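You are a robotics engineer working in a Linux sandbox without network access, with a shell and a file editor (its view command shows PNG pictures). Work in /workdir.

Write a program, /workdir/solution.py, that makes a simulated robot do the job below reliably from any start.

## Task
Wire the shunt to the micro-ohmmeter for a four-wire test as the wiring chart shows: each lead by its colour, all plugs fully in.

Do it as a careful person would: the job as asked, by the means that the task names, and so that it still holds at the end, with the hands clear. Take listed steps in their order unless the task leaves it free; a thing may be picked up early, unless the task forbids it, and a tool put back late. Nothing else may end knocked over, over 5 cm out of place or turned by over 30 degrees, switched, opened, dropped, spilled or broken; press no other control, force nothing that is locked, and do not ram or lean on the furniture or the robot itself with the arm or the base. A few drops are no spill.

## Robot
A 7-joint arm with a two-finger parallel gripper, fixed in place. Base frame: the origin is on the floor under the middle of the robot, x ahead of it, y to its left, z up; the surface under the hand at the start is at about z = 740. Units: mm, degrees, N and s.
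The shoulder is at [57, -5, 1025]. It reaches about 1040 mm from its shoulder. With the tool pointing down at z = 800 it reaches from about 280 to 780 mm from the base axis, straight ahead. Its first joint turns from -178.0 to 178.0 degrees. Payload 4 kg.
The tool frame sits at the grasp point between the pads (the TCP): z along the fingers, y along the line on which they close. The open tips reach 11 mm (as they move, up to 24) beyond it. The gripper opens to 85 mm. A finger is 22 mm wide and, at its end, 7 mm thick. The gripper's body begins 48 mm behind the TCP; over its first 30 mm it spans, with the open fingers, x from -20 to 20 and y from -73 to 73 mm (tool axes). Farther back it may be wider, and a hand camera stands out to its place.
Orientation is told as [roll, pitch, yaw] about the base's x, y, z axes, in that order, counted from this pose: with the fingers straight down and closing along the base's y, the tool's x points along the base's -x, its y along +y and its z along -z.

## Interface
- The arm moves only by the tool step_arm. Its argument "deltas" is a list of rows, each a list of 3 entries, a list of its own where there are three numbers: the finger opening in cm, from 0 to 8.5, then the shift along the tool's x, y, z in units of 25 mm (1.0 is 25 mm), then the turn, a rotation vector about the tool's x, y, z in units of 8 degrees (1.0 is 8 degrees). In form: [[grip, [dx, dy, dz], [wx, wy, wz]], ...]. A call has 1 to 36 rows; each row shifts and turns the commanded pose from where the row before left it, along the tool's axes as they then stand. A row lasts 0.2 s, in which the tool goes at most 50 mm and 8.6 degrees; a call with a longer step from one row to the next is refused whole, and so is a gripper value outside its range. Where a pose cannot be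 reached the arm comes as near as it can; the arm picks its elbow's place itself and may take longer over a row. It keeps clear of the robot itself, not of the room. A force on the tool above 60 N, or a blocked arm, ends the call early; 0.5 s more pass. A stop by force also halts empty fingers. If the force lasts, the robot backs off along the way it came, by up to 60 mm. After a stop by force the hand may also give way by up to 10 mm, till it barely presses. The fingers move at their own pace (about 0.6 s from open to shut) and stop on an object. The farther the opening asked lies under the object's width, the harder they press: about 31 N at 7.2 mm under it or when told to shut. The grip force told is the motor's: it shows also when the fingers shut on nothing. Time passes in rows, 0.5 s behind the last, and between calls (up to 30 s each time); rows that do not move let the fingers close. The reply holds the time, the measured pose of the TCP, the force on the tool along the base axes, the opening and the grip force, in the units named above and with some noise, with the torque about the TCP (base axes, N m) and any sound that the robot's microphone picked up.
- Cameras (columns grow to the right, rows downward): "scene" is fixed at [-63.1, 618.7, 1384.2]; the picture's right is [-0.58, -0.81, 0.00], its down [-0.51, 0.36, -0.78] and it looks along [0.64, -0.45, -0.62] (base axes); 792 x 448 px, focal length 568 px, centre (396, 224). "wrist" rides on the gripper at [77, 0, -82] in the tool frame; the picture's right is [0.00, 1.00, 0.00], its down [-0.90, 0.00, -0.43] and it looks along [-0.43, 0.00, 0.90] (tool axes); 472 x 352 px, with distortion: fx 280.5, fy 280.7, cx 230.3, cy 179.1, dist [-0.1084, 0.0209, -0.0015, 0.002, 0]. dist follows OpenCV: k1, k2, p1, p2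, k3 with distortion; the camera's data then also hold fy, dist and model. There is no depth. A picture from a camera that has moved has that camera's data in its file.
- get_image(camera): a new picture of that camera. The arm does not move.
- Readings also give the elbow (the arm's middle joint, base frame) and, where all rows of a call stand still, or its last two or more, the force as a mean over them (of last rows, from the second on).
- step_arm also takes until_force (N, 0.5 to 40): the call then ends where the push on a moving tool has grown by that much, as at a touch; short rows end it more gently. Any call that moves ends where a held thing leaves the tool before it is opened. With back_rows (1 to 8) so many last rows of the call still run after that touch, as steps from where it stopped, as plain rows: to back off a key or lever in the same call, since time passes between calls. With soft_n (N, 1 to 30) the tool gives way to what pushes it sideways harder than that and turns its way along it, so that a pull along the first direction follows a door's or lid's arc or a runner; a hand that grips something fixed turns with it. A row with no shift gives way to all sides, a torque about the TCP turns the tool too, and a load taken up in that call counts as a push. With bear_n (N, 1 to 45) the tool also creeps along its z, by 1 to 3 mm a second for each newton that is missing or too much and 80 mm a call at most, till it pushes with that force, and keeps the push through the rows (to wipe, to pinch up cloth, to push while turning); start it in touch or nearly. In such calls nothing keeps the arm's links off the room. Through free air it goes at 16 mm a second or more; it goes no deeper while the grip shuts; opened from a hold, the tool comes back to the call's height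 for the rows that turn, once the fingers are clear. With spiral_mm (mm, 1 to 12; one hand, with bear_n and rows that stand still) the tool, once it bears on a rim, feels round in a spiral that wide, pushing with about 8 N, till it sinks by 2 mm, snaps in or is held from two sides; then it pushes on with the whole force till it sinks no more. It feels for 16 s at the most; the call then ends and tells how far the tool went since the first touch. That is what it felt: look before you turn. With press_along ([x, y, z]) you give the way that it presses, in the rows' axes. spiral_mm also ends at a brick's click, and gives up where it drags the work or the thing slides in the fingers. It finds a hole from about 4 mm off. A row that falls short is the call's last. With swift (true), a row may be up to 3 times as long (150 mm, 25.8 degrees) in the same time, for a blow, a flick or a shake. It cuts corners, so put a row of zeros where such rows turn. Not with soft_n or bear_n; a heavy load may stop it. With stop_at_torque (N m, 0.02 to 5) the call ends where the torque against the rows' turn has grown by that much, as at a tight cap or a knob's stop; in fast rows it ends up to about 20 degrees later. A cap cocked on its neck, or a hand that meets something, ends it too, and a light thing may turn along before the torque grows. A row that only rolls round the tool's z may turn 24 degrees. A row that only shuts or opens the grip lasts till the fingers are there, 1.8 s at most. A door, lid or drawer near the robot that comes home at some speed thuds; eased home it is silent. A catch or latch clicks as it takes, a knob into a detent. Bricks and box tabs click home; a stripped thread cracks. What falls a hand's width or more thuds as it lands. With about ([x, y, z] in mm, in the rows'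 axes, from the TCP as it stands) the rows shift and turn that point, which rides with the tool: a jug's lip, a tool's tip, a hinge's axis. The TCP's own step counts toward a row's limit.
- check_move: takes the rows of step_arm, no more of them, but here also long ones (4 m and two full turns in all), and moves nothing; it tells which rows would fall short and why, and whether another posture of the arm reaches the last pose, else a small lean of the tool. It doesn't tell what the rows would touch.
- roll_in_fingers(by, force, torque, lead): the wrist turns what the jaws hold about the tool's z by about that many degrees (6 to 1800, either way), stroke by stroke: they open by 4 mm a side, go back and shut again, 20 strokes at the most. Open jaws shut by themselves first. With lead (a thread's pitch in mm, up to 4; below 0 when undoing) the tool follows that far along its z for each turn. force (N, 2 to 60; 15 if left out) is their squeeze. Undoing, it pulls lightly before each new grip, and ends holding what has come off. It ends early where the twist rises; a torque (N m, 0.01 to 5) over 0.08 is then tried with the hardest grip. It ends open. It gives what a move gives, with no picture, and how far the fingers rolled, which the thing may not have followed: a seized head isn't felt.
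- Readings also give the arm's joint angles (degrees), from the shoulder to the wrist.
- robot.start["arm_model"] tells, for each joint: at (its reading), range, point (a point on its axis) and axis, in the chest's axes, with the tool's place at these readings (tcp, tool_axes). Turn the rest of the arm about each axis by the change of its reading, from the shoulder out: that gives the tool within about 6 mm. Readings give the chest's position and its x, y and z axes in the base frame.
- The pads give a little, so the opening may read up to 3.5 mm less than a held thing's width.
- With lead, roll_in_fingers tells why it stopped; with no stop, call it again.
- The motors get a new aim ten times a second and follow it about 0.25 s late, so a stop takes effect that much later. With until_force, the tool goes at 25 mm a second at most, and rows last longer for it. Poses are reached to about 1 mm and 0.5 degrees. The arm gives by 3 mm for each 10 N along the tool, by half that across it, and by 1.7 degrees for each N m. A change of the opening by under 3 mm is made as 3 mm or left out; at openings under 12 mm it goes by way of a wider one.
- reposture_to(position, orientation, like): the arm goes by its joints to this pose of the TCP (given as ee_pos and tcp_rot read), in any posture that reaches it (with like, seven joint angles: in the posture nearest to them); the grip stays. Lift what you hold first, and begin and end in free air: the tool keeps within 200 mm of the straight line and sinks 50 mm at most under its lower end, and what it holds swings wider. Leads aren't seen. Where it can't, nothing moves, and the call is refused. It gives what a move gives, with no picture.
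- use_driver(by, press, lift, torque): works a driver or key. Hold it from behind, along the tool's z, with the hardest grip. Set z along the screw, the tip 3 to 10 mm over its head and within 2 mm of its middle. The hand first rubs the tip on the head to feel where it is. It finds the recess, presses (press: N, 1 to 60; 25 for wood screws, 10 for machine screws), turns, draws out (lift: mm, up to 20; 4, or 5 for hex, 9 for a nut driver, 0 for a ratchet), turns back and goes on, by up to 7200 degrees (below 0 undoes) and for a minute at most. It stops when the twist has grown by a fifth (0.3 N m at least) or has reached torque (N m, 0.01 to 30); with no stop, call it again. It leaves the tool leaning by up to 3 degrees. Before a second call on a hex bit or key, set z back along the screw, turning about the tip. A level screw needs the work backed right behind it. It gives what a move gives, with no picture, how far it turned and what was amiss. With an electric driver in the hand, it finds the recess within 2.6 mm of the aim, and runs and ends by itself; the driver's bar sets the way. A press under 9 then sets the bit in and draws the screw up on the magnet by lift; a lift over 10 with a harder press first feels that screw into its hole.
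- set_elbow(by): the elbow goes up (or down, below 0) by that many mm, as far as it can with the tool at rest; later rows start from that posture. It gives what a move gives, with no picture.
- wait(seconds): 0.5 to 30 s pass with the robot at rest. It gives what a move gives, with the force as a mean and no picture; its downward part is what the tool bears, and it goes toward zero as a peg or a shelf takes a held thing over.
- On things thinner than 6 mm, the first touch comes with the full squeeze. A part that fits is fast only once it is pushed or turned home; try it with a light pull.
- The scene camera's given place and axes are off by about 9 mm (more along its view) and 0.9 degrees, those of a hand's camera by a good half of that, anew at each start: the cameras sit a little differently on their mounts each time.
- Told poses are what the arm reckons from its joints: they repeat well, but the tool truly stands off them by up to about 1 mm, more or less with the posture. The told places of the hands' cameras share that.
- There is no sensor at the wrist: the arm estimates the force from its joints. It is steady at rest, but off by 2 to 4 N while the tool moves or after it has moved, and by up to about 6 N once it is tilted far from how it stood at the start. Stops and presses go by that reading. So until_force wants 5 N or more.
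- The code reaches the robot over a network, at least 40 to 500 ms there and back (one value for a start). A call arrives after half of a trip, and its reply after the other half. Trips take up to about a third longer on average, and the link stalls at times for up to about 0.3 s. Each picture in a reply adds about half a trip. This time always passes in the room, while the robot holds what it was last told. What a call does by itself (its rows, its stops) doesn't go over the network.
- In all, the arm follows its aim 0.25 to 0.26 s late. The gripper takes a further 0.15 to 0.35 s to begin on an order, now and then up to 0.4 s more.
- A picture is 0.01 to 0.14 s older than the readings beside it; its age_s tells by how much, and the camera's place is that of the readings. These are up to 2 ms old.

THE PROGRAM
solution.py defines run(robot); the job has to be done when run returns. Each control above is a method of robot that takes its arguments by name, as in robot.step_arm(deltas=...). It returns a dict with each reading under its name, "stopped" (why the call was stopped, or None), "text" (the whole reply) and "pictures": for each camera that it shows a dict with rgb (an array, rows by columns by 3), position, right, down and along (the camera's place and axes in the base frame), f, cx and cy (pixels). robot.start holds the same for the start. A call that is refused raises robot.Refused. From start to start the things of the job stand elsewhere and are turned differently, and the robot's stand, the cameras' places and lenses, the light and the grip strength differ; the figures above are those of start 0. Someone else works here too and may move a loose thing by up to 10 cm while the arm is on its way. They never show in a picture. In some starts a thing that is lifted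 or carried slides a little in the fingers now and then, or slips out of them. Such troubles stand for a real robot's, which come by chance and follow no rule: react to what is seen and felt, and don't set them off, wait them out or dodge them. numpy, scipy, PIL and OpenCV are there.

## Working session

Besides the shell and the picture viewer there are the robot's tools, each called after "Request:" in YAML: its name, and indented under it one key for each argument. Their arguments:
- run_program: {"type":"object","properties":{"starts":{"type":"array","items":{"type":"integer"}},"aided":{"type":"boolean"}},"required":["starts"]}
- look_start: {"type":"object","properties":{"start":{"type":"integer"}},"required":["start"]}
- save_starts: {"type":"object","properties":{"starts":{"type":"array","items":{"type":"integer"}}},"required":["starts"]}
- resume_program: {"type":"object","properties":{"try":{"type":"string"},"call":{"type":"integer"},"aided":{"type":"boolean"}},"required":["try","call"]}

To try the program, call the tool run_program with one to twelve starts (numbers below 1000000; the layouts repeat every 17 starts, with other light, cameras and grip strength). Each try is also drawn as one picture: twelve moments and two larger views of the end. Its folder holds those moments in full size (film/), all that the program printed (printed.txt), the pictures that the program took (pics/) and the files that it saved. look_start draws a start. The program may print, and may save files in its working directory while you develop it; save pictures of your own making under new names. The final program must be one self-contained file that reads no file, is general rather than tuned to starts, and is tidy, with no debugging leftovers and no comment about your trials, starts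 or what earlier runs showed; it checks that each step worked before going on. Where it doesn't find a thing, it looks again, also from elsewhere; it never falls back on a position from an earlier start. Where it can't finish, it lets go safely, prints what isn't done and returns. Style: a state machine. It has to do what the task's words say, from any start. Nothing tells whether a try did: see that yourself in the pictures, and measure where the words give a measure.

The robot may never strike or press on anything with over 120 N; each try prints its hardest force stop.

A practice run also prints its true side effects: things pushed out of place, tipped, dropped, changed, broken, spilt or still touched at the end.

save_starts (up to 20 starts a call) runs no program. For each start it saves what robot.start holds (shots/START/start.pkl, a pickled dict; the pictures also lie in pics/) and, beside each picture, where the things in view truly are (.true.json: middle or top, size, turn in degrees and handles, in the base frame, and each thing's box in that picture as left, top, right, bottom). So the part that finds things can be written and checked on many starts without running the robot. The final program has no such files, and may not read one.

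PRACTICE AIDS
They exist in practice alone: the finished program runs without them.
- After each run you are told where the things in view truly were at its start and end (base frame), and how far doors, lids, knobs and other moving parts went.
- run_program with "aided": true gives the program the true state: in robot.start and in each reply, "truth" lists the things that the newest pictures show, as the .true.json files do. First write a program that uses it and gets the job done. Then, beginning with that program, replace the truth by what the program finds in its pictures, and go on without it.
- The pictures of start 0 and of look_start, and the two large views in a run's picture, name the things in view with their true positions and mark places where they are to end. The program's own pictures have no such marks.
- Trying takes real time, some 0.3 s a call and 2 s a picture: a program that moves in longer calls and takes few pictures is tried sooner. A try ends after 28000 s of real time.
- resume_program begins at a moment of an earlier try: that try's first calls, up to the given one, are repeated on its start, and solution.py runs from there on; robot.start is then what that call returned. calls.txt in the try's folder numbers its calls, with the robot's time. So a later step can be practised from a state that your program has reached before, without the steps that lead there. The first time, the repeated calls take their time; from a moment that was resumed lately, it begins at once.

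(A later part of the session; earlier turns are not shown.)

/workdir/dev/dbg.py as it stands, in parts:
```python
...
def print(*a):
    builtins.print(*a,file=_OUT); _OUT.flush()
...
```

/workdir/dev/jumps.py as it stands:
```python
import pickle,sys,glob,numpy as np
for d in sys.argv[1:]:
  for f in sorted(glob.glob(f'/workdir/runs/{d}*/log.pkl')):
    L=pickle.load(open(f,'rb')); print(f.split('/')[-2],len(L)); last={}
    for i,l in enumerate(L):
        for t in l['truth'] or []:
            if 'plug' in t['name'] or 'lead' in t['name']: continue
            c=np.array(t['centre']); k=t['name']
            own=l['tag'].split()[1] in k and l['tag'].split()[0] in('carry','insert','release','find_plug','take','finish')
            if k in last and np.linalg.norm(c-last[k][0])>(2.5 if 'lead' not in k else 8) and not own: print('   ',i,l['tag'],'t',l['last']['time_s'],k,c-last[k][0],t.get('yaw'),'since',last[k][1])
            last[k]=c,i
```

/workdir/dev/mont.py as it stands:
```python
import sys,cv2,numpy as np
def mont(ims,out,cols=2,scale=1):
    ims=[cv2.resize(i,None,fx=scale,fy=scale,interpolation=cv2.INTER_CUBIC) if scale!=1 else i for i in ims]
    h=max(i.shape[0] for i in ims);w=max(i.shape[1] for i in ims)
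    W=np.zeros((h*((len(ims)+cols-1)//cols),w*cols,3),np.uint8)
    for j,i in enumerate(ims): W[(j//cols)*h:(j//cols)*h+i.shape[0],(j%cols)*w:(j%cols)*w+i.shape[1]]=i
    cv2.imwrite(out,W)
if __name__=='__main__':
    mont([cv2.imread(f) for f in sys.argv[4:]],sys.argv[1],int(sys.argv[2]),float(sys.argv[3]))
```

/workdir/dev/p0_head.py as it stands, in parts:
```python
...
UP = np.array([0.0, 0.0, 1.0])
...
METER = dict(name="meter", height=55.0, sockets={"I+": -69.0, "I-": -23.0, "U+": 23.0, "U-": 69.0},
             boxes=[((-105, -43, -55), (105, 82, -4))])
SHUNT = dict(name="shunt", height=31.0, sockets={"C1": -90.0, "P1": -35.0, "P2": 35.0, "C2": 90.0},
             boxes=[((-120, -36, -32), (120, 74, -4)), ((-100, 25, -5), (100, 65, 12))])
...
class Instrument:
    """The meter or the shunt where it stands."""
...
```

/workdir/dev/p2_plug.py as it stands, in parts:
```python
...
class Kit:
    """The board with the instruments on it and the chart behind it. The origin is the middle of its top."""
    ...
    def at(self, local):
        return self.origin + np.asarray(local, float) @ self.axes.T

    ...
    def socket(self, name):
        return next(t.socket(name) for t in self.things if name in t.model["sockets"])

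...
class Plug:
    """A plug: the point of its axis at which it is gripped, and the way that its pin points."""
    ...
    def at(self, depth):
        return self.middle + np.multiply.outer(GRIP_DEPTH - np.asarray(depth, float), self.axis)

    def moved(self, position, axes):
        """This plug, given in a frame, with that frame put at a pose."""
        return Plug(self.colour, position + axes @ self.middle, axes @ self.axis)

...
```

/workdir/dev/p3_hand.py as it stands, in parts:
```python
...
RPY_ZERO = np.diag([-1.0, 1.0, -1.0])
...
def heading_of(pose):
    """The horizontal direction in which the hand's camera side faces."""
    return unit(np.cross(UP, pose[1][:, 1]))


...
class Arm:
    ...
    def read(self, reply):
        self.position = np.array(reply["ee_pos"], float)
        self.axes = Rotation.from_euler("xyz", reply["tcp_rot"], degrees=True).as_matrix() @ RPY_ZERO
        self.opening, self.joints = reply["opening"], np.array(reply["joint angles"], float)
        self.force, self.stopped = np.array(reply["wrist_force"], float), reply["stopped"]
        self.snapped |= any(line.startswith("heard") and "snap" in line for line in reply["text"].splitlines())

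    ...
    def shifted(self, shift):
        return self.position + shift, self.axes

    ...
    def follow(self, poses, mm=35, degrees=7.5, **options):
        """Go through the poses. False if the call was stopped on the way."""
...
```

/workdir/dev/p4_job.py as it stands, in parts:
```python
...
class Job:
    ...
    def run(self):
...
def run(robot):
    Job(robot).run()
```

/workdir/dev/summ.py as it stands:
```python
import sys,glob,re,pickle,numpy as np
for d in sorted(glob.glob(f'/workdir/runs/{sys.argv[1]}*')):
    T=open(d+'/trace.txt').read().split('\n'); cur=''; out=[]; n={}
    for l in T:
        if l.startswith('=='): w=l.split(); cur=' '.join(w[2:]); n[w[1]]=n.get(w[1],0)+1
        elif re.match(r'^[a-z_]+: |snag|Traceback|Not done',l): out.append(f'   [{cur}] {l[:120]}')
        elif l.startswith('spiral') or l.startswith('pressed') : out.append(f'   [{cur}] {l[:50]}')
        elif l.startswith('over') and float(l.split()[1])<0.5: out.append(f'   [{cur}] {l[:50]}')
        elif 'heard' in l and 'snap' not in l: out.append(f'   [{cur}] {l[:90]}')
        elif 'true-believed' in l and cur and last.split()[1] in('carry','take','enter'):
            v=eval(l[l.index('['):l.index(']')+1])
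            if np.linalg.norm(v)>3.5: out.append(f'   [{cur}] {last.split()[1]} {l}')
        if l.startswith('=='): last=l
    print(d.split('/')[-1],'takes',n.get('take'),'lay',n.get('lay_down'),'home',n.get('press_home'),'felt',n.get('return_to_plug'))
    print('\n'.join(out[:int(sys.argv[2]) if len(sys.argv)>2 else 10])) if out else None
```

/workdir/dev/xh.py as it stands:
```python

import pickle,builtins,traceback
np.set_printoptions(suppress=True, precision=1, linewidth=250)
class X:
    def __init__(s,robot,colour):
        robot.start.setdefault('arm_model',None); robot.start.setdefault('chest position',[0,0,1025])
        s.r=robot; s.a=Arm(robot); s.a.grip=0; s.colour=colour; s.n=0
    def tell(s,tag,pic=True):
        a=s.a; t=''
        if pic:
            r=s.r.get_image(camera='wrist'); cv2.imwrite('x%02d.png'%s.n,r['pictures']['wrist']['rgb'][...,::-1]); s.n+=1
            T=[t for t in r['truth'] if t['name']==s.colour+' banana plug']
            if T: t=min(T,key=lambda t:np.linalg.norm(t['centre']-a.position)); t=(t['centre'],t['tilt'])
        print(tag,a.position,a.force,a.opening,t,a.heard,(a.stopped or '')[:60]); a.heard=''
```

```bash
cd /workdir/dev; python3 summ.py 014 14; python3 jumps.py 014 | grep -v "^014" | head
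```

```text
014_start0 takes 10 lay 2 home 1 felt 2
   [black C2 @396] return_to_plug: the hand can't get to the plug in C2
   [blue P2 @414] pressed 31.48 8.0 True 
014_start10 takes 9 lay 1 home None felt None
   [black I- @47] spiral -11.72 [-3.1, 2.1, 1.2] stopped in row 10: 
   [yellow P1 @175] spiral -11.53 [-3.3, 1.9, 1.0] stopped in row 10: 
   [blue P2 @210] spiral -17.38 [-2.5, 0.0, 2.7] stopped in row 10: 
014_start11 takes 14 lay 6 home 1 felt 1
   [black C2 @106] spiral -6.07 [-0.3, -2.2, -0.5] stopped in row 10:
   [black C2 @111] push: the pin isn't in C2
   [black C2 @208] spiral -11.9 [1.6, 1.8, 0.1] stopped in row 10: it
   [blue P2 @317] spiral -11.09 [0.8, -1.0, 1.3] stopped in row 10: 
   [blue U- @391] spiral -11.48 [0.8, 0.2, 0.0] stopped in row 10: i
   [red C1 @524] pressed 31.16 9.0 True 
014_start12 takes 10 lay 2 home None felt None
   [black C2 @110] spiral -17.71 [2.1, 0.8, 3.5] stopped in row 10: i
   [yellow U+ @140] spiral -13.49 [1.0, 1.7, 2.9] stopped in row 10: i
   [blue U- @283] spiral -10.73 [2.2, 1.2, 2.2] stopped in row 10: i
014_start13 takes 9 lay 1 home 1 felt None
   [blue U- @315] pressed 31.45 7.9 True 
014_start14 takes 11 lay 3 home 6 felt 5
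   [red C1 @277] pressed 31.45 7.9 True 
   [black I- @434] pressed 29.83 8.8 True 
   [yellow U+ @453] pressed 31.13 7.9 True 
   [red C1 @472] pressed 33.95 7.2 True 
   [blue U- @491] pressed 31.03 7.9 True 
   [red I+ @510] pressed 31.03 7.9 True 
   [red I+ @525] finish: the hand didn't get to its place
014_start15 takes 83 lay 77 home None felt None
   [blue U- @2264] Not done: blue lead to U-, red lead to I+
014_start5 takes 10 lay 3 home None felt None
   [black C2 @107] over 0.47 [-0.02, -0.19, 0.0] 
   [red C1 @252] spiral -9.54 [0.7, 0.2, 2.6] stopped in row 10: it
   [red C1 @257] push: the pin isn't in C1
   [red C1 @298] spiral -11.29 [2.9, 0.2, -1.1] stopped in row 10: 
   [red C1 @303] push: the pin isn't in C1
   [red C1 @326] find_plug: no loose red plug in view
   [red C1 @376] recover: the hand didn't get to its place
   [red C1 @381] recover: the hand didn't get to its place
   [red C1 @385] recover: the hand didn't get to its place
   [red C1 @389] recover: the hand didn't get to its place
   [red C1 @393] recover: the hand didn't get to its place
   [red C1 @397] recover: the hand didn't get to its place
   [red C1 @401] recover: the hand didn't get to its place
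   [red I+ @486] Not done: red lead to C1
014_start6 takes 9 lay 1 home None felt None
   [black C2 @110] spiral -17.24 [0.8, 0.9, 3.7] stopped in row 10: i
   [yellow P1 @182] spiral -13.23 [-0.1, -0.3, 2.6] stopped in row 10:
014_start9 takes 10 lay 2 home None felt None
   [black I- @31] measure_plug: no black plug is where one seemed to be
   [black C2 @85] measure_plug: no black plug is where one seemed to be
   [yellow U+ @179] spiral -16.84 [-1.1, -0.9, 1.4] stopped in row 10:
   [yellow P1 @210] spiral -11.63 [-1.0, 0.0, -0.8] stopped in row 10:
   [blue P2 @246] spiral -12.31 [-1.4, -2.9, 1.0] stopped in row 10:
```

```bash
cd /workdir/dev; cat > ent.py <<'E'
import sys,glob,re,pickle,numpy as np
for d in sorted(glob.glob(f'/workdir/runs/{sys.argv[1]}*')):
    T=open(d+'/trace.txt').read().split('\n'); L=pickle.load(open(d+'/log.pkl','rb')); o=[]
    for i,l in enumerate(T):
        if l.startswith('near') and 'true-bel' in T[i-1]:
            v=np.array(eval(T[i-1][T[i-1].index('['):T[i-1].index(']')+1])); tilt=T[i-1].split()[-1]
            e=[x for x in T[i:i+4] if x.startswith('entry')]
            k=int(T[i-1].split()[1])
            if e: o.append('%s(%.1f %.1f %.1f t%s|%.0f)'%(L[k]['tag'].split()[2],(v[0]-v[2])/1.414,v[1],(v[0]+v[2])/1.414,tilt,float(e[0].split()[1])))
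    print(d[-7:],*o)
E
python3 ent.py 014; grep -h "^inspect" ../runs/014_start{0,11,14,6}/trace.txt | cut -c1-400 | awk 'NR==1||NR==4||NR==6||NR==13'
```

```text
_start0 I-(-0.3 -0.1 1.6 t1|-4) C2(-0.5 0.0 1.6 t1|-4) U+(-0.1 -0.6 0.7 t0|-4) P1(-0.1 -0.1 1.4 t3|-8) P2(-0.7 0.5 -0.6 t1|-6) C1(-0.0 0.6 -0.6 t0|-6) U-(-0.0 -0.1 -0.8 t1|-10) I+(-0.2 -0.4 -0.6 t0|-5)
start10 I-(0.0 -0.4 1.0 t0|-0) C2(-0.0 0.1 1.1 t3|-10) U+(0.3 -0.0 0.5 t3|-10) P1(-0.1 -0.1 0.7 t1|-0) P2(-0.4 0.2 -0.1 t0|-2) C1(0.5 0.3 -0.7 t1|-7) U-(-0.2 -0.4 -0.4 t0|-5) I+(0.3 0.3 0.1 t1|-10)
start11 I-(-0.1 0.2 0.7 t1|-11) C2(0.4 0.3 0.9 t2|1) C2(-0.1 0.2 1.2 t1|2) U+(-0.6 -0.1 0.3 t1|-6) P1(-0.2 0.4 0.0 t1|-6) P2(1.3 -0.1 0.8 t2|0) C1(1.1 -0.1 0.7 t0|-7) U-(0.5 0.1 0.7 t1|1) I+(0.3 0.2 0.9 t1|-8)
start12 I-(0.3 -0.2 -1.5 t1|-6) C2(0.0 -0.2 -1.0 t0|-3) U+(0.0 0.3 -0.7 t3|-2) P1(0.7 -0.1 -0.6 t1|-8) P2(0.7 0.0 1.9 t1|-6) C1(0.1 0.2 2.2 t1|-4) U-(-0.1 0.4 2.1 t1|1) I+(-0.0 -0.5 1.7 t1|-4)
start13 I-(-0.4 0.6 1.1 t0|-6) C2(-0.3 0.5 1.2 t1|-6) U+(0.1 0.9 1.1 t1|-6) P1(-0.6 -0.1 0.1 t1|-6) P2(0.9 0.5 0.3 t0|-12) C1(0.2 0.4 0.6 t0|-7) U-(0.4 0.5 -0.2 t0|-5) I+(0.7 0.2 -0.5 t0|-12)
start14 I-(0.4 0.4 -0.3 t1|-12) C2(0.1 -0.1 -0.2 t1|-7) U+(-0.4 0.4 -0.3 t1|-6) P1(0.0 0.8 -0.9 t1|-5) P2(0.6 -0.3 1.8 t1|-6) C1(0.2 -0.3 1.2 t1|-3) U-(-0.2 -0.4 1.5 t0|-5) I+(-0.1 -0.8 0.9 t1|-11)
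start15 I-(-0.5 -0.1 0.6 t1|-4) C2(-0.3 -0.5 0.5 t1|-10) U+(-0.6 -0.1 0.7 t2|-11) P1(-1.2 0.0 -0.1 t0|-5) P2(-0.1 0.5 -0.3 t1|-7) C1(0.4 0.2 0.5 t0|-6)
_start5 I-(0.5 -0.2 1.8 t0|-4) C2(0.8 0.2 1.9 t2|-10) U+(1.1 -0.2 2.1 t3|-4) P1(0.6 -0.0 1.4 t4|-9) P2(0.3 -0.1 -1.6 t1|-6) C1(0.7 -1.0 -1.2 t4|-1) C1(1.2 -0.6 -0.1 t6|-1) U-(-0.0 0.3 -0.9 t1|-7) I+(1.0 0.2 -0.2 t4|-11)
_start6 I-(-0.1 0.1 -0.3 t1|-6) C2(-0.1 -0.5 -0.6 t1|-2) U+(0.2 -0.2 -1.0 t1|-5) P1(0.5 0.2 -0.2 t1|-1) P2(0.7 0.4 0.9 t1|-4) C1(0.2 -0.0 1.0 t1|-10) U-(0.5 0.4 0.6 t1|-4) I+(0.1 0.4 -0.3 t1|-11)
_start9 I-(0.3 0.3 1.4 t4|-5) C2(0.0 -0.1 0.7 t1|-4) U+(0.3 -0.2 0.4 t0|-1) P1(0.4 0.0 1.0 t1|-1) P2(-0.3 0.0 0.7 t1|-1) C1(0.5 0.2 0.8 t1|-11) U-(-0.3 0.1 0.9 t1|-11) I+(-0.1 -0.6 1.3 t1|-5)
inspect [['I-', [1.0, 0.83]], ['C2', [0.25, 0.0]], ['U+', [1.0, 1.0]], ['P1', [1.0, 0.0]], ['P2', [0.44, 0.0]], ['C1', [0.94, 0.0]], ['U-', [1.0, 1.0]], ['I+', [1.0, 0.85]]] 
inspect [['I-', [1.0, 0.96, 0.0]], ['C2', [0.42, 0.0, 1.0]], ['U+', [1.0, 1.0, 0.0]], ['P1', [0.7, 0.0, 1.0]], ['P2', [0.0, 0.0, 1.0]], ['C1', [0.27, 0.0, 0.31]], ['U-', [1.0, 1.0, 0.0]], ['I+', [1.0, 0.91, 0.0]]] 
inspect [['I-', [0.0]], ['C2', [1.0]], ['U+', [0.0]], ['P1', [1.0]], ['P2', [1.0]], ['C1', [0.34]], ['U-', [0.0]], ['I+', [0.0]]] 
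```

```bash
cd /workdir/runs; awk '/== carry red C1/{f=1} f' 014_start5/trace.txt | grep -v "^== choose\|^== recover\|^== plan\|^== measure\|^room\|^free" | head -n 62 | cut -c1-190
```

```text
== carry red C1 @250
   pic 60 true-believed [-0.25, -0.45, -0.92] tilt 1
over 0.77 [0.15, 0.28, 0.0] 
== enter red C1 @252
   pic 61 true-believed [-0.4, -0.98, -1.34] tilt 4
near 0.71 
entry -1.07 [2.0, -1.0, 0.3] False 
    step_arm ['stopped in row 10: it sank and bears again, or is held from two sides; the commanded pose is now the measured one']
spiral -9.54 [0.7, 0.2, 2.6] stopped in row 10: it sank and bears again, or is held from two sides; the commanded pose is now the measured one False 
== push red C1 @257
push -19.8 [1.3, -0.4, 3.3] False 
   pic 62 true-believed [-4.52, 0.07, -4.63] tilt 47
sideways 6.7 
push: the pin isn't in C1
== lay_down red C1 @272
   pic 63 true-believed [-6.44, -0.37, -6.45] tilt 135
== find_plug red C1 @280
lying [['red', [61.0, -89.0], 1.0], ['red', [62.0, -150.0], 0.98], ['blu', [60.0, -5.0], 1.0]] 
== take red C1 @290
still 1.0 
touch [-0.14, 0.15, -0.24] False 
   pic 68 true-believed [0.05, -0.5, -1.33] tilt 99
held 12.8 [18.48, -0.0, 44.86] 0.75 
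== carry red C1 @296
   pic 69 true-believed [0.37, -0.06, -0.83] tilt 6
over 0.76 [0.06, 0.2, 0.0] 
== enter red C1 @298
   pic 70 true-believed [0.78, -0.63, -0.98] tilt 6
near 0.73 
entry -0.77 [1.7, -0.6, 1.4] False 
    step_arm ['stopped in row 10: it sank and bears again, or is held from two sides; the commanded pose is now the measured one']
spiral -11.29 [2.9, 0.2, -1.1] stopped in row 10: it sank and bears again, or is held from two sides; the commanded pose is now the measured one False 
== push red C1 @303
push -18.81 [1.7, 0.2, 1.3] False 
   pic 71 true-believed [-2.86, -0.44, -5.27] tilt 50
sideways 6.48 
push: the pin isn't in C1
== lay_down red C1 @318
   pic 72 true-believed [-2.93, -0.6, -5.33] tilt 151
== find_plug red C1 @326
   check: would fall short: row 1 (row 1: joint 6 at its end (1 is at the shoulder); short by 42.0 mm and 0.0 degrees; another posture of the arm reaches the last pose)
   check: would fall short: row 1 (row 1: joint 6 at its end (1 is at the shoulder); short by 42.0 mm and 0.0 degrees; another posture of the arm reaches the last pose)
   check: would fall short: row 1 (row 1: joint 6 at its end (1 is at the shoulder); short by 42.0 mm and 0.0 degrees; another posture of the arm reaches the last pose)
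   check: would fall short: row 1 (row 1: joint 6 at its end (1 is at the shoulder); short by 42.0 mm and 0.0 degrees; another posture of the arm reaches the last pose)
   check: would fall short: row 1 (row 1: joint 6 at its end (1 is at the shoulder); short by 42.0 mm and 0.0 degrees; another posture of the arm reaches the last pose)
   check: would fall short: row 1 (row 1: joint 6 at its end (1 is at the shoulder); short by 42.0 mm and 0.0 degrees; another posture of the arm reaches the last pose)
   check: would fall short: row 1 (row 1: joint 6 at its end (1 is at the shoulder); short by 42.0 mm and 0.0 degrees; another posture of the arm reaches the last pose)
   check: would fall short: row 1 (row 1: joint 6 at its end (1 is at the shoulder); short by 42.0 mm and 0.0 degrees; another posture of the arm reaches the last pose)
   check: would fall short: row 1 (row 1: joint 6 at its end (1 is at the shoulder); short by 42.0 mm and 0.0 degrees; another posture of the arm reaches the last pose)
   check: would fall short: row 1 (row 1: joint 6 at its end (1 is at the shoulder); short by 42.0 mm and 0.0 degrees; another posture of the arm reaches the last pose)
   check: would fall short: row 1, 2 (row 1: joint 6 at its end (1 is at the shoulder); short by 42.0 mm and 0.0 degrees; another posture of the arm reaches the last pose
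   check: would fall short: row 1, 2 (row 1: joint 6 at its end (1 is at the shoulder); short by 42.0 mm and 0.0 degrees; another posture of the arm reaches the last pose
   check: would fall short: row 1 (row 1: joint 6 at its end (1 is at the shoulder); short by 42.0 mm and 0.0 degrees; another posture of the arm reaches the last pose)
   check: would fall short: row 1, 2 (row 1: joint 6 at its end (1 is at the shoulder); short by 42.0 mm and 0.0 degrees; another posture of the arm reaches the last pose
   check: would fall short: row 1 (row 1: joint 6 at its end (1 is at the shoulder); short by 42.0 mm and 0.0 degrees; another posture of the arm reaches the last pose)
   check: would fall short: row 1, 2 (row 1: joint 6 at its end (1 is at the shoulder); short by 42.0 mm and 0.0 degrees; another posture of the arm reaches the last pose
   check: would fall short: row 1, 7, 8 (row 1: joint 6 at its end (1 is at the shoulder); short by 42.0 mm and 0.0 degrees; no clear posture reaches the last pose from h
   check: would fall short: row 1, 7, 8 (row 1: joint 6 at its end (1 is at the shoulder); short by 42.0 mm and 0.0 degrees; no clear posture reaches the last pose from h
   check: would fall short: row 1, 2, 7, 8 (row 1: joint 6 at its end (1 is at the shoulder); short by 42.0 mm and 0.0 degrees; no clear posture reaches the last pose fro
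   check: would fall short: row 1, 2, 7, 8 (row 1: joint 6 at its end (1 is at the shoulder); short by 42.0 mm and 0.0 degrees; no clear posture reaches the last pose fro
   check: would fall short: row 1 (row 1: joint 6 at its end (1 is at the shoulder); short by 42.0 mm and 0.0 degrees; another posture of the arm reaches the last pose)
   check: would fall short: row 1 (row 1: joint 6 at its end (1 is at the shoulder); short by 42.0 mm and 0.0 degrees; another posture of the arm reaches the last pose)
```

```bash
cd /workdir/runs; awk '/== find_plug blue U-/{f=1} f' 014_start15/trace.txt | grep  "^lying\|^room\|^shift\|check\|^free" | head -n 22 | cut -c1-150; echo; for s in 11 14 9; do grep "^== take\|^lying\|^room\|^shift" 014_start$s/trace.txt | awk '/^lying/{l=$0} /^room/{r=$0} /^shift/{s=$0} /^== take/{if(s!="")print $3,$4,r,"|",s; s=""}' | cut -c1-150; done; grep -A3 "== measure_plug black" 014_start9/trace.txt | grep "free fit\|^lying" | head -5;  grep -m4 "^lying" 014_start9/trace.txt | sed 's/.*blu/blu/'
```

```text
lying [['red', [57.0, -75.0], 1.0], ['blu', [56.0, -1.0], 0.98]] 
free fit [508.78, 183.55, 753.17] [-0.94, -0.33, -0.03] 1.0 True 
room -3.48 134.77 
shift [45, 0, -1] [60.0, -20.0, 6.5] [-1.0, 0.0, 0.0] 
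free fit [508.84, 183.85, 752.61] [-0.94, -0.33, -0.06] 1.0 True 
lying [['red', [57.0, -75.0], 1.0], ['blu', [59.0, -18.0], 1.0]] 
free fit [496.12, 169.23, 753.81] [-0.94, -0.35, -0.02] 1.0 True 
room -4.64 137.16 
shift [45, 0, -1] [60.0, -20.0, 6.5] [-1.0, 0.0, 0.0] 
free fit [496.3, 169.64, 753.06] [-0.93, -0.35, -0.06] 1.0 True 
lying [['red', [56.0, -76.0], 0.99], ['blu', [58.0, -19.0], 1.0]] 
free fit [495.4, 168.63, 753.69] [-0.92, -0.39, -0.03] 1.0 True 
room -3.61 139.22 
shift [45, 0, -1] [60.0, -20.0, 6.5] [-1.0, 0.0, 0.0] 
free fit [495.59, 168.9, 753.2] [-0.92, -0.39, -0.05] 1.0 True 
lying [['red', [57.0, -75.0], 1.0], ['blu', [58.0, -20.0], 1.0]] 
free fit [495.33, 167.6, 753.26] [-0.93, -0.37, -0.01] 1.0 True 
room -5.75 138.23 
shift [45, 0, -1] [60.0, -20.0, 6.5] [-1.0, 0.0, 0.0] 
free fit [495.63, 167.79, 752.77] [-0.93, -0.37, -0.04] 1.0 True 
lying [['red', [57.0, -75.0], 1.0], ['blu', [61.0, -18.0], 1.0]] 
free fit [496.47, 167.9, 753.51] [-0.93, -0.36, -0.02] 1.0 True 

black C2 room -17.69 -80.41  | shift [0, 14, 1] [-90.0, -50.0, 6.5] [1.0, 0.0, 0.0] 
black C2 room -19.76 -120.94  | shift [45, 8, -1] [-80.0, -50.0, 6.5] [1.0, 0.0, 0.0] 
black C2 room 0.39 148.06  | shift [45, 0, -1] [-140.0, -50.0, 6.5] [-1.0, -0.0, 0.0] 
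red I+ room 13.49 178.68  | shift [45, 0, -1] [40.0, -60.0, 6.5] [-1.0, -0.0, 0.0] 
red I+ room 25.05 143.96  | shift [45, 0, -1] [30.0, -40.0, 6.5] [-1.0, -0.0, 0.0] 
black C2 room -16.97 -88.87  | shift [0, 14, 1] [-90.0, -50.0, 6.5] [1.0, -0.0, 0.0] 
red I+ room 27.98 158.42  | shift [45, 0, -1] [50.0, -70.0, 6.5] [-1.0, 0.0, 0.0] 
red I+ room 28.65 138.91  | shift [45, 0, -1] [40.0, -60.0, 6.5] [-1.0, 0.0, 0.0] 
black C2 room -18.19 -85.1  | shift [0, 14, 1] [-90.0, -50.0, 6.5] [1.0, 0.0, 0.0] 
red I+ room 12.8 172.57  | shift [45, 0, -1] [30.0, -40.0, 6.5] [-1.0, -0.0, 0.0] 
free fit [354.03, 212.77, 833.85] [0.97, 0.06, -0.22] 0.02 False 
free fit [440.05, 328.5, 753.76] [1.0, 0.0, -0.01] 0.81 True 
free fit [343.03, 207.15, 791.9] [0.96, 0.05, -0.27] 0.06 False 
free fit [468.92, 357.21, 753.54] [1.0, -0.02, 0.0] 0.69 True 
free fit [415.02, 348.23, 753.75] [1.0, -0.07, -0.01] 0.8 True 
blu', [62.0, -4.0], 0.99], ['bla', [-59.0, -45.0], 0.84], ['bla', [-44.0, -213.0], 0.8]] 
blu', [62.0, -4.0], 0.99], ['bla', [-59.0, -46.0], 0.85], ['bla', [-59.0, -6.0], 0.75]] 
blu', [60.0, -4.0], 0.99], ['bla', [-46.0, -214.0], 0.77]] 
blu', [60.0, -4.0], 0.99], ['bla', [-60.0, -4.0], 0.74]] 
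```

```bash
cd /workdir/dev; python3 - <<'E'
import pickle,cv2,numpy as np
from mont import mont
ims=[]
def add(run,tag,which):
    L=pickle.load(open(f'/workdir/runs/{run}/log.pkl','rb')); I=[i for i,l in enumerate(L) if l['tag']==tag]
    for w in which:
        i=I[w]; im=L[i]['pic']['rgb'][...,::-1].copy(); cv2.putText(im,f"{run[4:]} {i} {L[i]['tag']}",(3,14),0,.5,(255,0,255),1); ims.append(im)
add('014_start15','find_plug blue U-',[0,1,2]); add('014_start9','find_plug black I-',[0]); add('014_start9','measure_plug black I-',[0,1])
add('014_start11','find_plug black C2',[1,2,3])
mont(ims,'/workdir/pics/a.png',3,1.0)
E
```

```text
(no output)
```

View /workdir/pics/a.png

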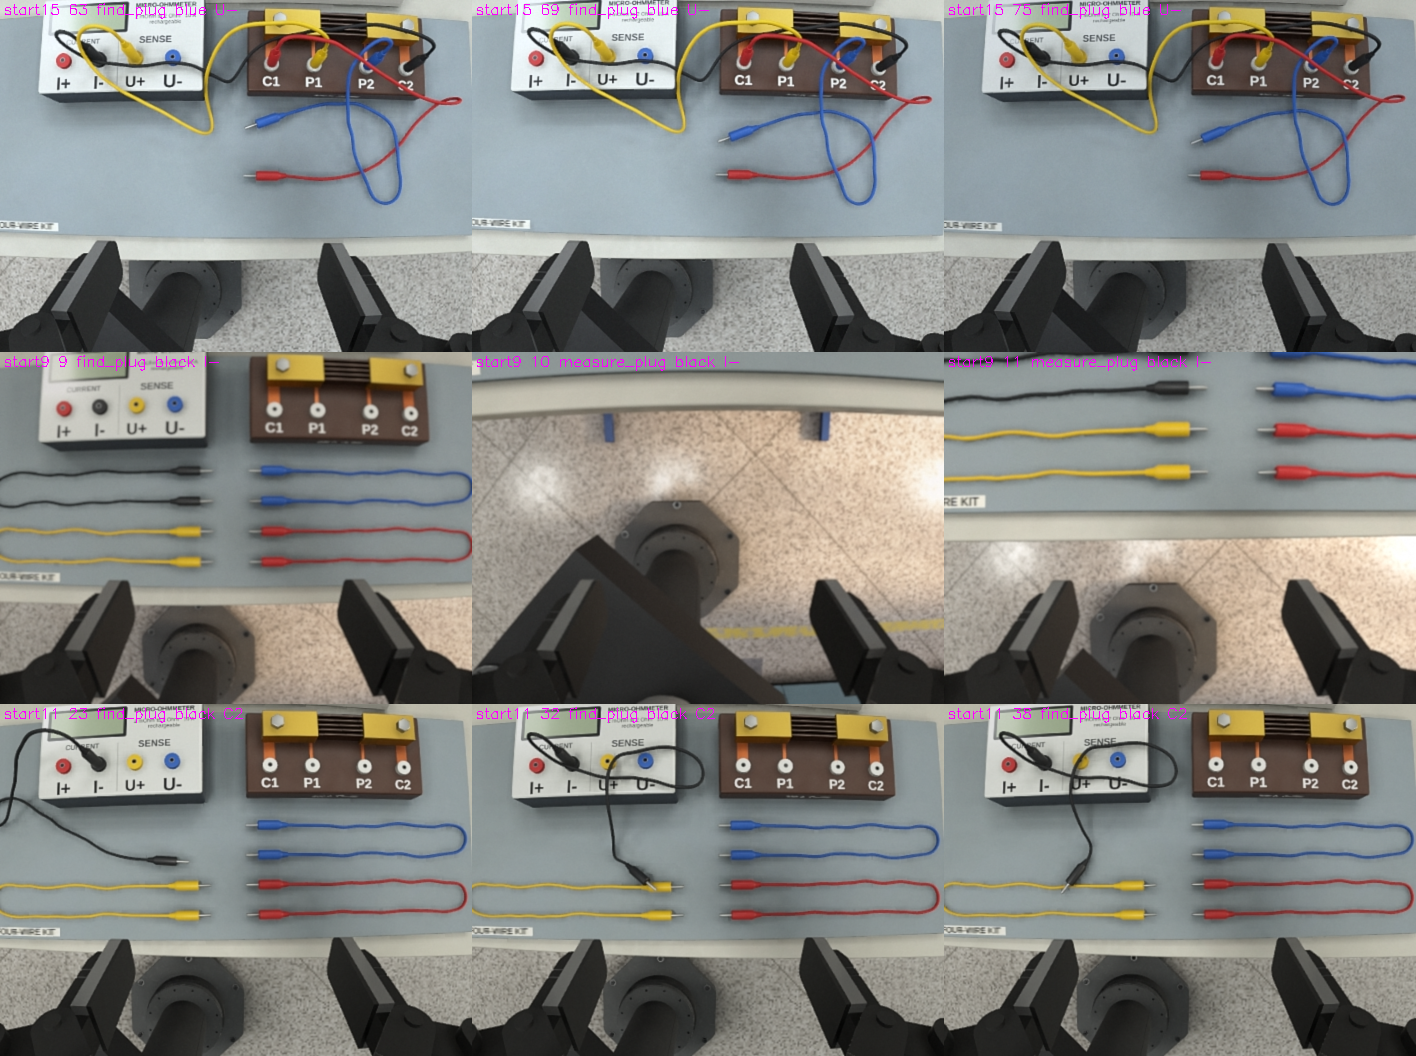

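```bash
cd /workdir/dev; awk '/== plan red I+/{f=1} f' ../runs/014_start11/trace.txt | grep "check\|^room\|^== take" | cut -c1-170 | awk '!s[$0]++' | head -8; cat > e5.py <<'E'
def run(robot):
    x=X(robot,COL); a=x.a; x.tell('start')
    for f in (8,10,12):
        a.follow([a.shifted(-20*UP)],mm=1.5,until_force=f); x.tell('touch %g'%f)
E
(echo; echo "COL='red'") > col.py; cat p0_head.py p1_kit.py p2_plug.py p3_hand.py xh.py col.py e5.py > ../solution.py; grep -n "== enter black C2" ../runs/014_start11/trace.txt
```

```text
room 13.49 178.68 
   check: would fall short: row 7, 8, 9 (row 7: joint 6 at its end (1 is at the shoulder); short by 18.0 mm and 26.0 degrees; another posture of the arm reaches the last 
   check: would fall short: row 7, 8 (row 7: joint 6 at its end (1 is at the shoulder); short by 18.0 mm and 26.0 degrees; another posture of the arm reaches the last pos
== take red I+ @427
room 25.05 143.96 
   check: would fall short: row 6 (row 6: joint 6 at its end (1 is at the shoulder); short by 4.0 mm and 4.0 degrees; another posture of the arm reaches the last pose)
== take red I+ @459
room 18.42 127.72 
62:== enter black C2 @106
131:== enter black C2 @208
```

Request:
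resume_program:
  try: "014_start5"
  call: 256
  aided: true

```text
start 5: the program crashed; ended at 440 s after 1 calls; force stops 0; side effects: kelvin red lead a is still touched; kelvin yellow lead is still touched; picture: runs/015_start5/film.png
truly, at the start (base frame, mm): red test lead middle [534.0, 149.0, 750.0]; red banana plug middle [406.0, 253.0, 754.0], turned 44.0 degrees; red banana plug middle [435.0, 281.0, 754.0], turned -137.0 degrees; black test lead middle [293.0, 515.0, 750.0]; black banana plug middle [392.0, 383.0, 754.0], turned -136.0 degrees; black banana plug middle [421.0, 411.0, 754.0], turned 44.0 degrees; yellow test lead middle [236.0, 460.0, 750.0]; yellow banana plug middle [335.0, 328.0, 754.0], turned -141.0 degrees; yellow banana plug middle [364.0, 355.0, 754.0], turned -137.0 degrees; blue test lead middle [592.0, 204.0, 750.0]; blue banana plug middle [464.0, 309.0, 754.0], turned -136.0 degrees; blue banana plug middle [493.0, 337.0, 754.0], turned -137.0 degrees; micro-ohmmeter middle [431.0, 536.0, 775.0], turned -46.0 degrees
truly, at the end (base frame, mm): red test lead middle [602.0, 276.0, 801.0]; red banana plug middle [546.0, 385.0, 807.0], turned -5.0 degrees; red banana plug middle [431.0, 271.0, 755.0], turned 83.0 degrees; black test lead middle [516.0, 417.0, 818.0]; black banana plug middle [672.0, 255.0, 791.0], turned -95.0 degrees; yellow test lead middle [460.0, 437.0, 817.0]; yellow banana plug middle [586.0, 345.0, 791.0], turned -81.0 degrees; blue test lead middle [641.0, 222.0, 775.0]; blue banana plug middle [634.0, 294.0, 791.0], turned 4.0 degrees; blue banana plug middle [493.0, 336.0, 755.0], turned 47.0 degrees; shunt kit board middle [461.0, 377.0, 744.0], turned -46.0 degrees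; mounted shunt middle [624.0, 334.0, 770.0], turned -46.0 degrees; micro-ohmmeter middle [431.0, 536.0, 775.0], turned -46.0 degrees; wiring chart middle [661.0, 556.0, 873.0], turned -45.0 degrees
Traceback (most recent call last):
  File "solution.py", line 757, in run
    x=X(robot,COL); a=x.a; x.tell('start')
                           ~~~~~~^^^^^^^^^
  File "solution.py", line 753, in tell
    print(tag,a.position,a.force,a.opening,t,a.heard,(a.stopped or '')[:60]); a.heard=''
                                             ^^^^^^^
AttributeError: 'Arm' object has no attribute 'heard'. Did you mean: 'read'?
```

```bash
cd /workdir/dev; sed -i "s/a.heard,(a.stopped or '')\[:60\]); a.heard=''/a.snapped,(a.stopped or '')[:20])/" xh.py; cat p0_head.py p1_kit.py p2_plug.py p3_hand.py xh.py col.py e5.py > ../solution.py
```

```text
(no output)
```

Request:
resume_program:
  try: "014_start5"
  call: 256
  aided: true

```text
start 5: the program ran to its end; ended at 446 s after 7 calls; force stops 0; side effects: kelvin red lead a is still touched; picture: runs/016_start5/film.png
truly, at the start (base frame, mm): red test lead middle [534.0, 149.0, 750.0]; red banana plug middle [406.0, 253.0, 754.0], turned 44.0 degrees; red banana plug middle [435.0, 281.0, 754.0], turned -137.0 degrees; black test lead middle [293.0, 515.0, 750.0]; black banana plug middle [392.0, 383.0, 754.0], turned -136.0 degrees; black banana plug middle [421.0, 411.0, 754.0], turned 44.0 degrees; yellow test lead middle [236.0, 460.0, 750.0]; yellow banana plug middle [335.0, 328.0, 754.0], turned -141.0 degrees; yellow banana plug middle [364.0, 355.0, 754.0], turned -137.0 degrees; blue test lead middle [592.0, 204.0, 750.0]; blue banana plug middle [464.0, 309.0, 754.0], turned -136.0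 degrees; blue banana plug middle [493.0, 337.0, 754.0], turned -137.0 degrees; micro-ohmmeter middle [431.0, 536.0, 775.0], turned -46.0 degrees
truly, at the end (base frame, mm): red test lead middle [604.0, 275.0, 800.0]; red banana plug middle [546.0, 385.0, 807.0], turned -5.0 degrees; red banana plug middle [431.0, 271.0, 755.0], turned 83.0 degrees; black test lead middle [516.0, 417.0, 818.0]; black banana plug middle [672.0, 255.0, 791.0], turned -94.0 degrees; yellow test lead middle [460.0, 437.0, 817.0]; yellow banana plug middle [586.0, 345.0, 791.0], turned -81.0 degrees; blue test lead middle [641.0, 222.0, 775.0]; blue banana plug middle [634.0, 294.0, 791.0], turned 4.0 degrees; blue banana plug middle [493.0, 336.0, 755.0], turned 48.0 degrees; shunt kit board middle [461.0, 377.0, 744.0], turned -46.0 degrees; mounted shunt middle [624.0, 334.0, 770.0], turned -46.0 degrees; micro-ohmmeter middle [431.0, 536.0, 775.0], turned -46.0 degrees; wiring chart middle [661.0, 556.0, 873.0], turned -45.0 degrees
start [528.3 385.8 822.9] [ 2.  -1.   0.3] 12.8 ([546.0, 385.0, 807.0], 4) False stopped in row 9: th
touch 8 [528.2 386.  822.4] [ 2.5 -1.4 -0.4] 12.8 ([546.0, 385.0, 807.0], 5) False stopped in row 5: th
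touch 10 [528.6 385.8 822. ] [ 2.3 -0.9 -0.4] 12.8 ([547.0, 385.0, 807.0], 7) False stopped in row 6: th
touch 12 [528.7 385.4 821.6] [ 1.8 -0.9 -0.4] 12.8 ([546.0, 385.0, 807.0], 10) False stopped in row 7: th
```

```bash
cd /workdir/dev; sed -n '46,53p' ../runs/014_start10/calls.txt; cat > e5.py <<'E'
def run(robot):
    x=X(robot,COL); a=x.a; x.tell('start'); p=a.shifted(3*UP); h=heading_of(p); y=a.axes[:,1]
    for dx,dy in ((0,0),(1,0),(-1,0),(2,0),(-2,0),(3,0),(-3,0),(0,.7),(0,-.7),(0,1.4),(0,-1.4),(0,2.1),(0,-2.1)):
        a.follow([(a.position*[1,1,0]+p[0]*UP,p[1])],mm=4); q=(p[0]+dx*h+dy*y,p[1]); a.follow([q]); a.follow([q])
        e=a.position-p[0]; a.follow([a.shifted(-10*UP)],mm=1,until_force=6)
        print((dx,dy),'at %.1f %.1f'%(e@h,e@y),'depth %.1f'%(p[0][2]-3-a.position[2]),bool(a.stopped))
    x.tell('end')
E
(echo; echo "COL='black'") > col.py; cat p0_head.py p1_kit.py p2_plug.py p3_hand.py xh.py col.py e5.py > ../solution.py
```

```text
46 64.0 s step_arm
47 64.1 s get_image
48 66.4 s step_arm
49 67.4 s step_arm
50 67.5 s get_image
51 69.6 s step_arm
52 72.4 s step_arm
53 73.6 s step_arm
```

Request:
resume_program:
  try: "014_start10"
  call: 51
  aided: true

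```text
start 10: the program ran to its end; ended at 137 s after 54 calls; force stops 0; side effects: kelvin black lead a is still touched; picture: runs/017_start10/film.png
truly, at the start (base frame, mm): red test lead middle [529.0, 89.0, 750.0]; red banana plug middle [400.0, 193.0, 754.0], turned 45.0 degrees; red banana plug middle [429.0, 221.0, 754.0], turned -136.0 degrees; black test lead middle [285.0, 453.0, 750.0]; black banana plug middle [385.0, 322.0, 754.0], turned -136.0 degrees; black banana plug middle [414.0, 350.0, 754.0], turned 45.0 degrees; yellow test lead middle [228.0, 398.0, 750.0]; yellow banana plug middle [328.0, 266.0, 754.0], turned -141.0 degrees; yellow banana plug middle [357.0, 294.0, 754.0], turned -136.0 degrees; blue test lead middle [587.0, 145.0, 750.0]; blue banana plug middle [458.0, 249.0, 754.0], turned -136.0 degrees; blue banana plug middle [486.0, 277.0, 754.0], turned -136.0 degrees; micro-ohmmeter middle [422.0, 475.0, 775.0], turned -46.0 degrees; shunt kit board middle [454.0, 317.0, 744.0], turned -46.0 degrees
truly, at the end (base frame, mm): red test lead middle [529.0, 89.0, 750.0]; red banana plug middle [400.0, 193.0, 754.0], turned 45.0 degrees; red banana plug middle [429.0, 221.0, 755.0], turned -137.0 degrees; black test lead middle [314.0, 503.0, 788.0]; black banana plug middle [392.0, 476.0, 831.0], turned -90.0 degrees; black banana plug middle [414.0, 351.0, 755.0], turned 43.0 degrees; yellow test lead middle [228.0, 398.0, 750.0]; yellow banana plug middle [328.0, 266.0, 755.0], turned -138.0 degrees; yellow banana plug middle [357.0, 294.0, 755.0], turned -137.0 degrees; blue test lead middle [587.0, 145.0, 750.0]; blue banana plug middle [457.0, 249.0, 755.0], turned -137.0 degrees; blue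 banana plug middle [486.0, 277.0, 755.0], turned -138.0 degrees; micro-ohmmeter middle [422.0, 475.0, 775.0], turned -46.0 degrees; shunt kit board middle [454.0, 317.0, 744.0], turned -46.0 degrees; wiring chart middle [662.0, 485.0, 873.0], turned -45.0 degrees; mounted shunt middle [618.0, 275.0, 770.0], turned -46.0 degrees
start [389.2 456.8 847.5] [-2.7  2.6  0.1] 12.9 ([390.0, 476.0, 830.0], 1) False stopped in row 7: th
(0, 0) at -0.2 -0.1 depth 4.3 True
(1, 0) at 0.9 -0.1 depth 4.2 True
(-1, 0) at -1.4 -0.1 depth -0.3 True
(2, 0) at 1.5 -0.4 depth 4.3 True
(-2, 0) at -2.6 -0.5 depth -1.4 True
(3, 0) at 3.5 -0.1 depth 4.1 True
(-3, 0) at -2.4 -0.4 depth -1.4 True
(0, 0.7) at -0.2 0.3 depth -1.4 True
(0, -0.7) at -0.4 -0.4 depth -1.1 True
(0, 1.4) at 0.5 1.8 depth -0.8 True
(0, -1.4) at 0.2 -1.1 depth -1.1 True
(0, 2.1) at -0.2 2.3 depth -1.0 True
(0, -2.1) at 0.7 -2.1 depth -1.2 True
end [391.6 455.9 848.7] [-2.8  1.4  0.7] 12.9 ([392.0, 476.0, 831.0], 5) False stopped in row 7: th
```

```bash
cd /workdir/dev; cat > bias.py <<'E'
import sys,glob,re,pickle,numpy as np
exec(open('p0_head.py').read()+open('p1_kit.py').read()+open('p2_plug.py').read()+open('p3_hand.py').read())
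def pose(l): return np.array(l['last']['ee_pos']),Rotation.from_euler('xyz',l['last']['tcp_rot'],degrees=True).as_matrix()@RPY_ZERO
A=[]
for d in sorted(glob.glob(f'/workdir/runs/{sys.argv[1]}*')):
    T=open(d+'/trace.txt').read().split('\n'); L=pickle.load(open(d+'/log.pkl','rb')); o=[]
    ent=[float(l.split()[1]) for l in T if l.startswith('entry')]; ov=[l for l in T if l.startswith('over')]; k=0
    for i,l in enumerate(L):
        if l['tag'].startswith('enter') and L[i+1]['tag'].startswith('push'):
            a,b=pose(l),pose(L[i+1]); h=heading_of(a); H=Plug('',*l['held']); name=l['tag'].split()[2]
            kit=Kit(*[Instrument(m,*t) for m,t in zip((METER,SHUNT),l['things'])]); S=kit.socket(name)
            tip=H.moved(*a).at(0)-S; g=H.moved(*b).middle-S
            hole=eval(ov[k].split(None,2)[2]); e=ent[k]; k+=1
            tr=[t for t in L[i+1]['truth'] if 'plug' in t['name'] and np.linalg.norm(t['centre']-S)<25]
            if tr and tr[0]['tilt']<5:
              A.append([tip@h,tip@a[1][:,1],g@h,g@a[1][:,1],e,*(hole or [np.nan]*3)[:2],(tr[0]['centre']-S)@h])
              o.append('%s(%.1f>%.1f,%.1f>%.1f|%.0f)'%(name,tip@h,g@h,tip@a[1][:,1],g@a[1][:,1],e))
    print(d[-7:],*o)
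A=np.array(A); np.set_printoptions(precision=2,suppress=True)
for m in (A[:,4]>-3,A[:,4]<=-3): print(m.sum(),np.nanmean(A[m],0),np.nanstd(A[m],0))
E
python3 bias.py 014 | tail -n 6
```

```text
start15 I-(0.0>-0.1,-0.1>-0.9|-4) C2(0.3>-0.4,-0.5>-0.7|-10) U+(-0.1>-0.2,-0.4>-0.7|-11) P1(-0.2>0.0,-0.9>-0.7|-5) P2(-0.1>-0.9,0.1>0.0|-7) C1(0.4>-0.6,0.4>0.7|-6)
_start5 I-(0.6>0.6,0.3>-0.9|-4) C2(-0.0>0.1,0.1>-0.7|-10) U+(0.8>0.4,0.3>-1.1|-4) P1(0.2>0.7,-0.3>-0.6|-9) P2(-0.0>-1.2,-0.3>-0.7|-6) U-(-0.4>-1.0,0.6>-0.3|-7) I+(-0.7>-0.8,-0.2>-0.9|-11)
_start6 I-(-0.0>-1.2,-0.0>-0.2|-6) C2(0.1>-1.4,0.4>-0.4|-2) U+(0.3>-2.0,-0.8>-0.2|-5) P1(-0.0>-1.3,0.6>-0.4|-1) P2(-0.0>-1.4,0.3>0.8|-4) C1(0.2>-0.8,0.2>0.9|-10) U-(0.1>-0.7,0.6>0.9|-4) I+(0.1>-1.1,-0.1>1.1|-11)
_start9 I-(-0.1>0.8,-0.6>0.5|-5) C2(0.6>0.1,-0.2>0.5|-4) U+(-0.0>0.6,-0.7>0.3|-1) P1(0.3>1.2,-0.0>0.2|-1) P2(-0.7>0.2,0.1>-0.6|-1) C1(-0.0>0.3,-0.1>-0.6|-11) U-(-0.4>-0.0,0.3>0.2|-11) I+(-0.3>0.6,0.5>-0.4|-5)
14 [-0.02 -0.09 -0.27  0.44 -0.77 -0.22 -0.02 -0.34] [0.36 0.41 1.03 0.83 1.14 0.45 0.31 0.9 ]
63 [ 0.   -0.05 -0.41 -0.08 -6.98 -0.05 -0.06 -0.32] [0.43 0.4  0.73 0.66 2.6  0.41 0.21 0.73]
```

```bash
cd /workdir/dev; cat > pj.py <<'E'
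import pickle,sys,glob,numpy as np
for f in sorted(glob.glob(f'/workdir/runs/{sys.argv[1]}*/log.pkl')):
    L=pickle.load(open(f,'rb')); known={}; out=[]
    for i,l in enumerate(L[:170]):
        col=l['tag'].split()[1]
        for c in ('red','black','yellow','blue'):
            P=[np.array(t['centre']) for t in l['truth'] or [] if t['name']==c+' banana plug']
            if c==col and l['tag'].split()[0]!='survey': known.pop(c,None); continue
            if c in known and any(min(np.linalg.norm(p-k) for k in known[c])>15 for p in P): out.append((i,l['tag'],c,[p.tolist() for p in P])); known.pop(c)
            if len(P)==2: known[c]=P
    print(f.split('/')[-2],out[:3])
E
python3 pj.py 01[34] | cut -c1-300
```

```text
013_start1 []
013_start2 []
014_start0 []
014_start10 []
014_start11 []
014_start12 []
014_start13 []
014_start14 []
014_start15 []
014_start5 []
014_start6 []
014_start9 []
```

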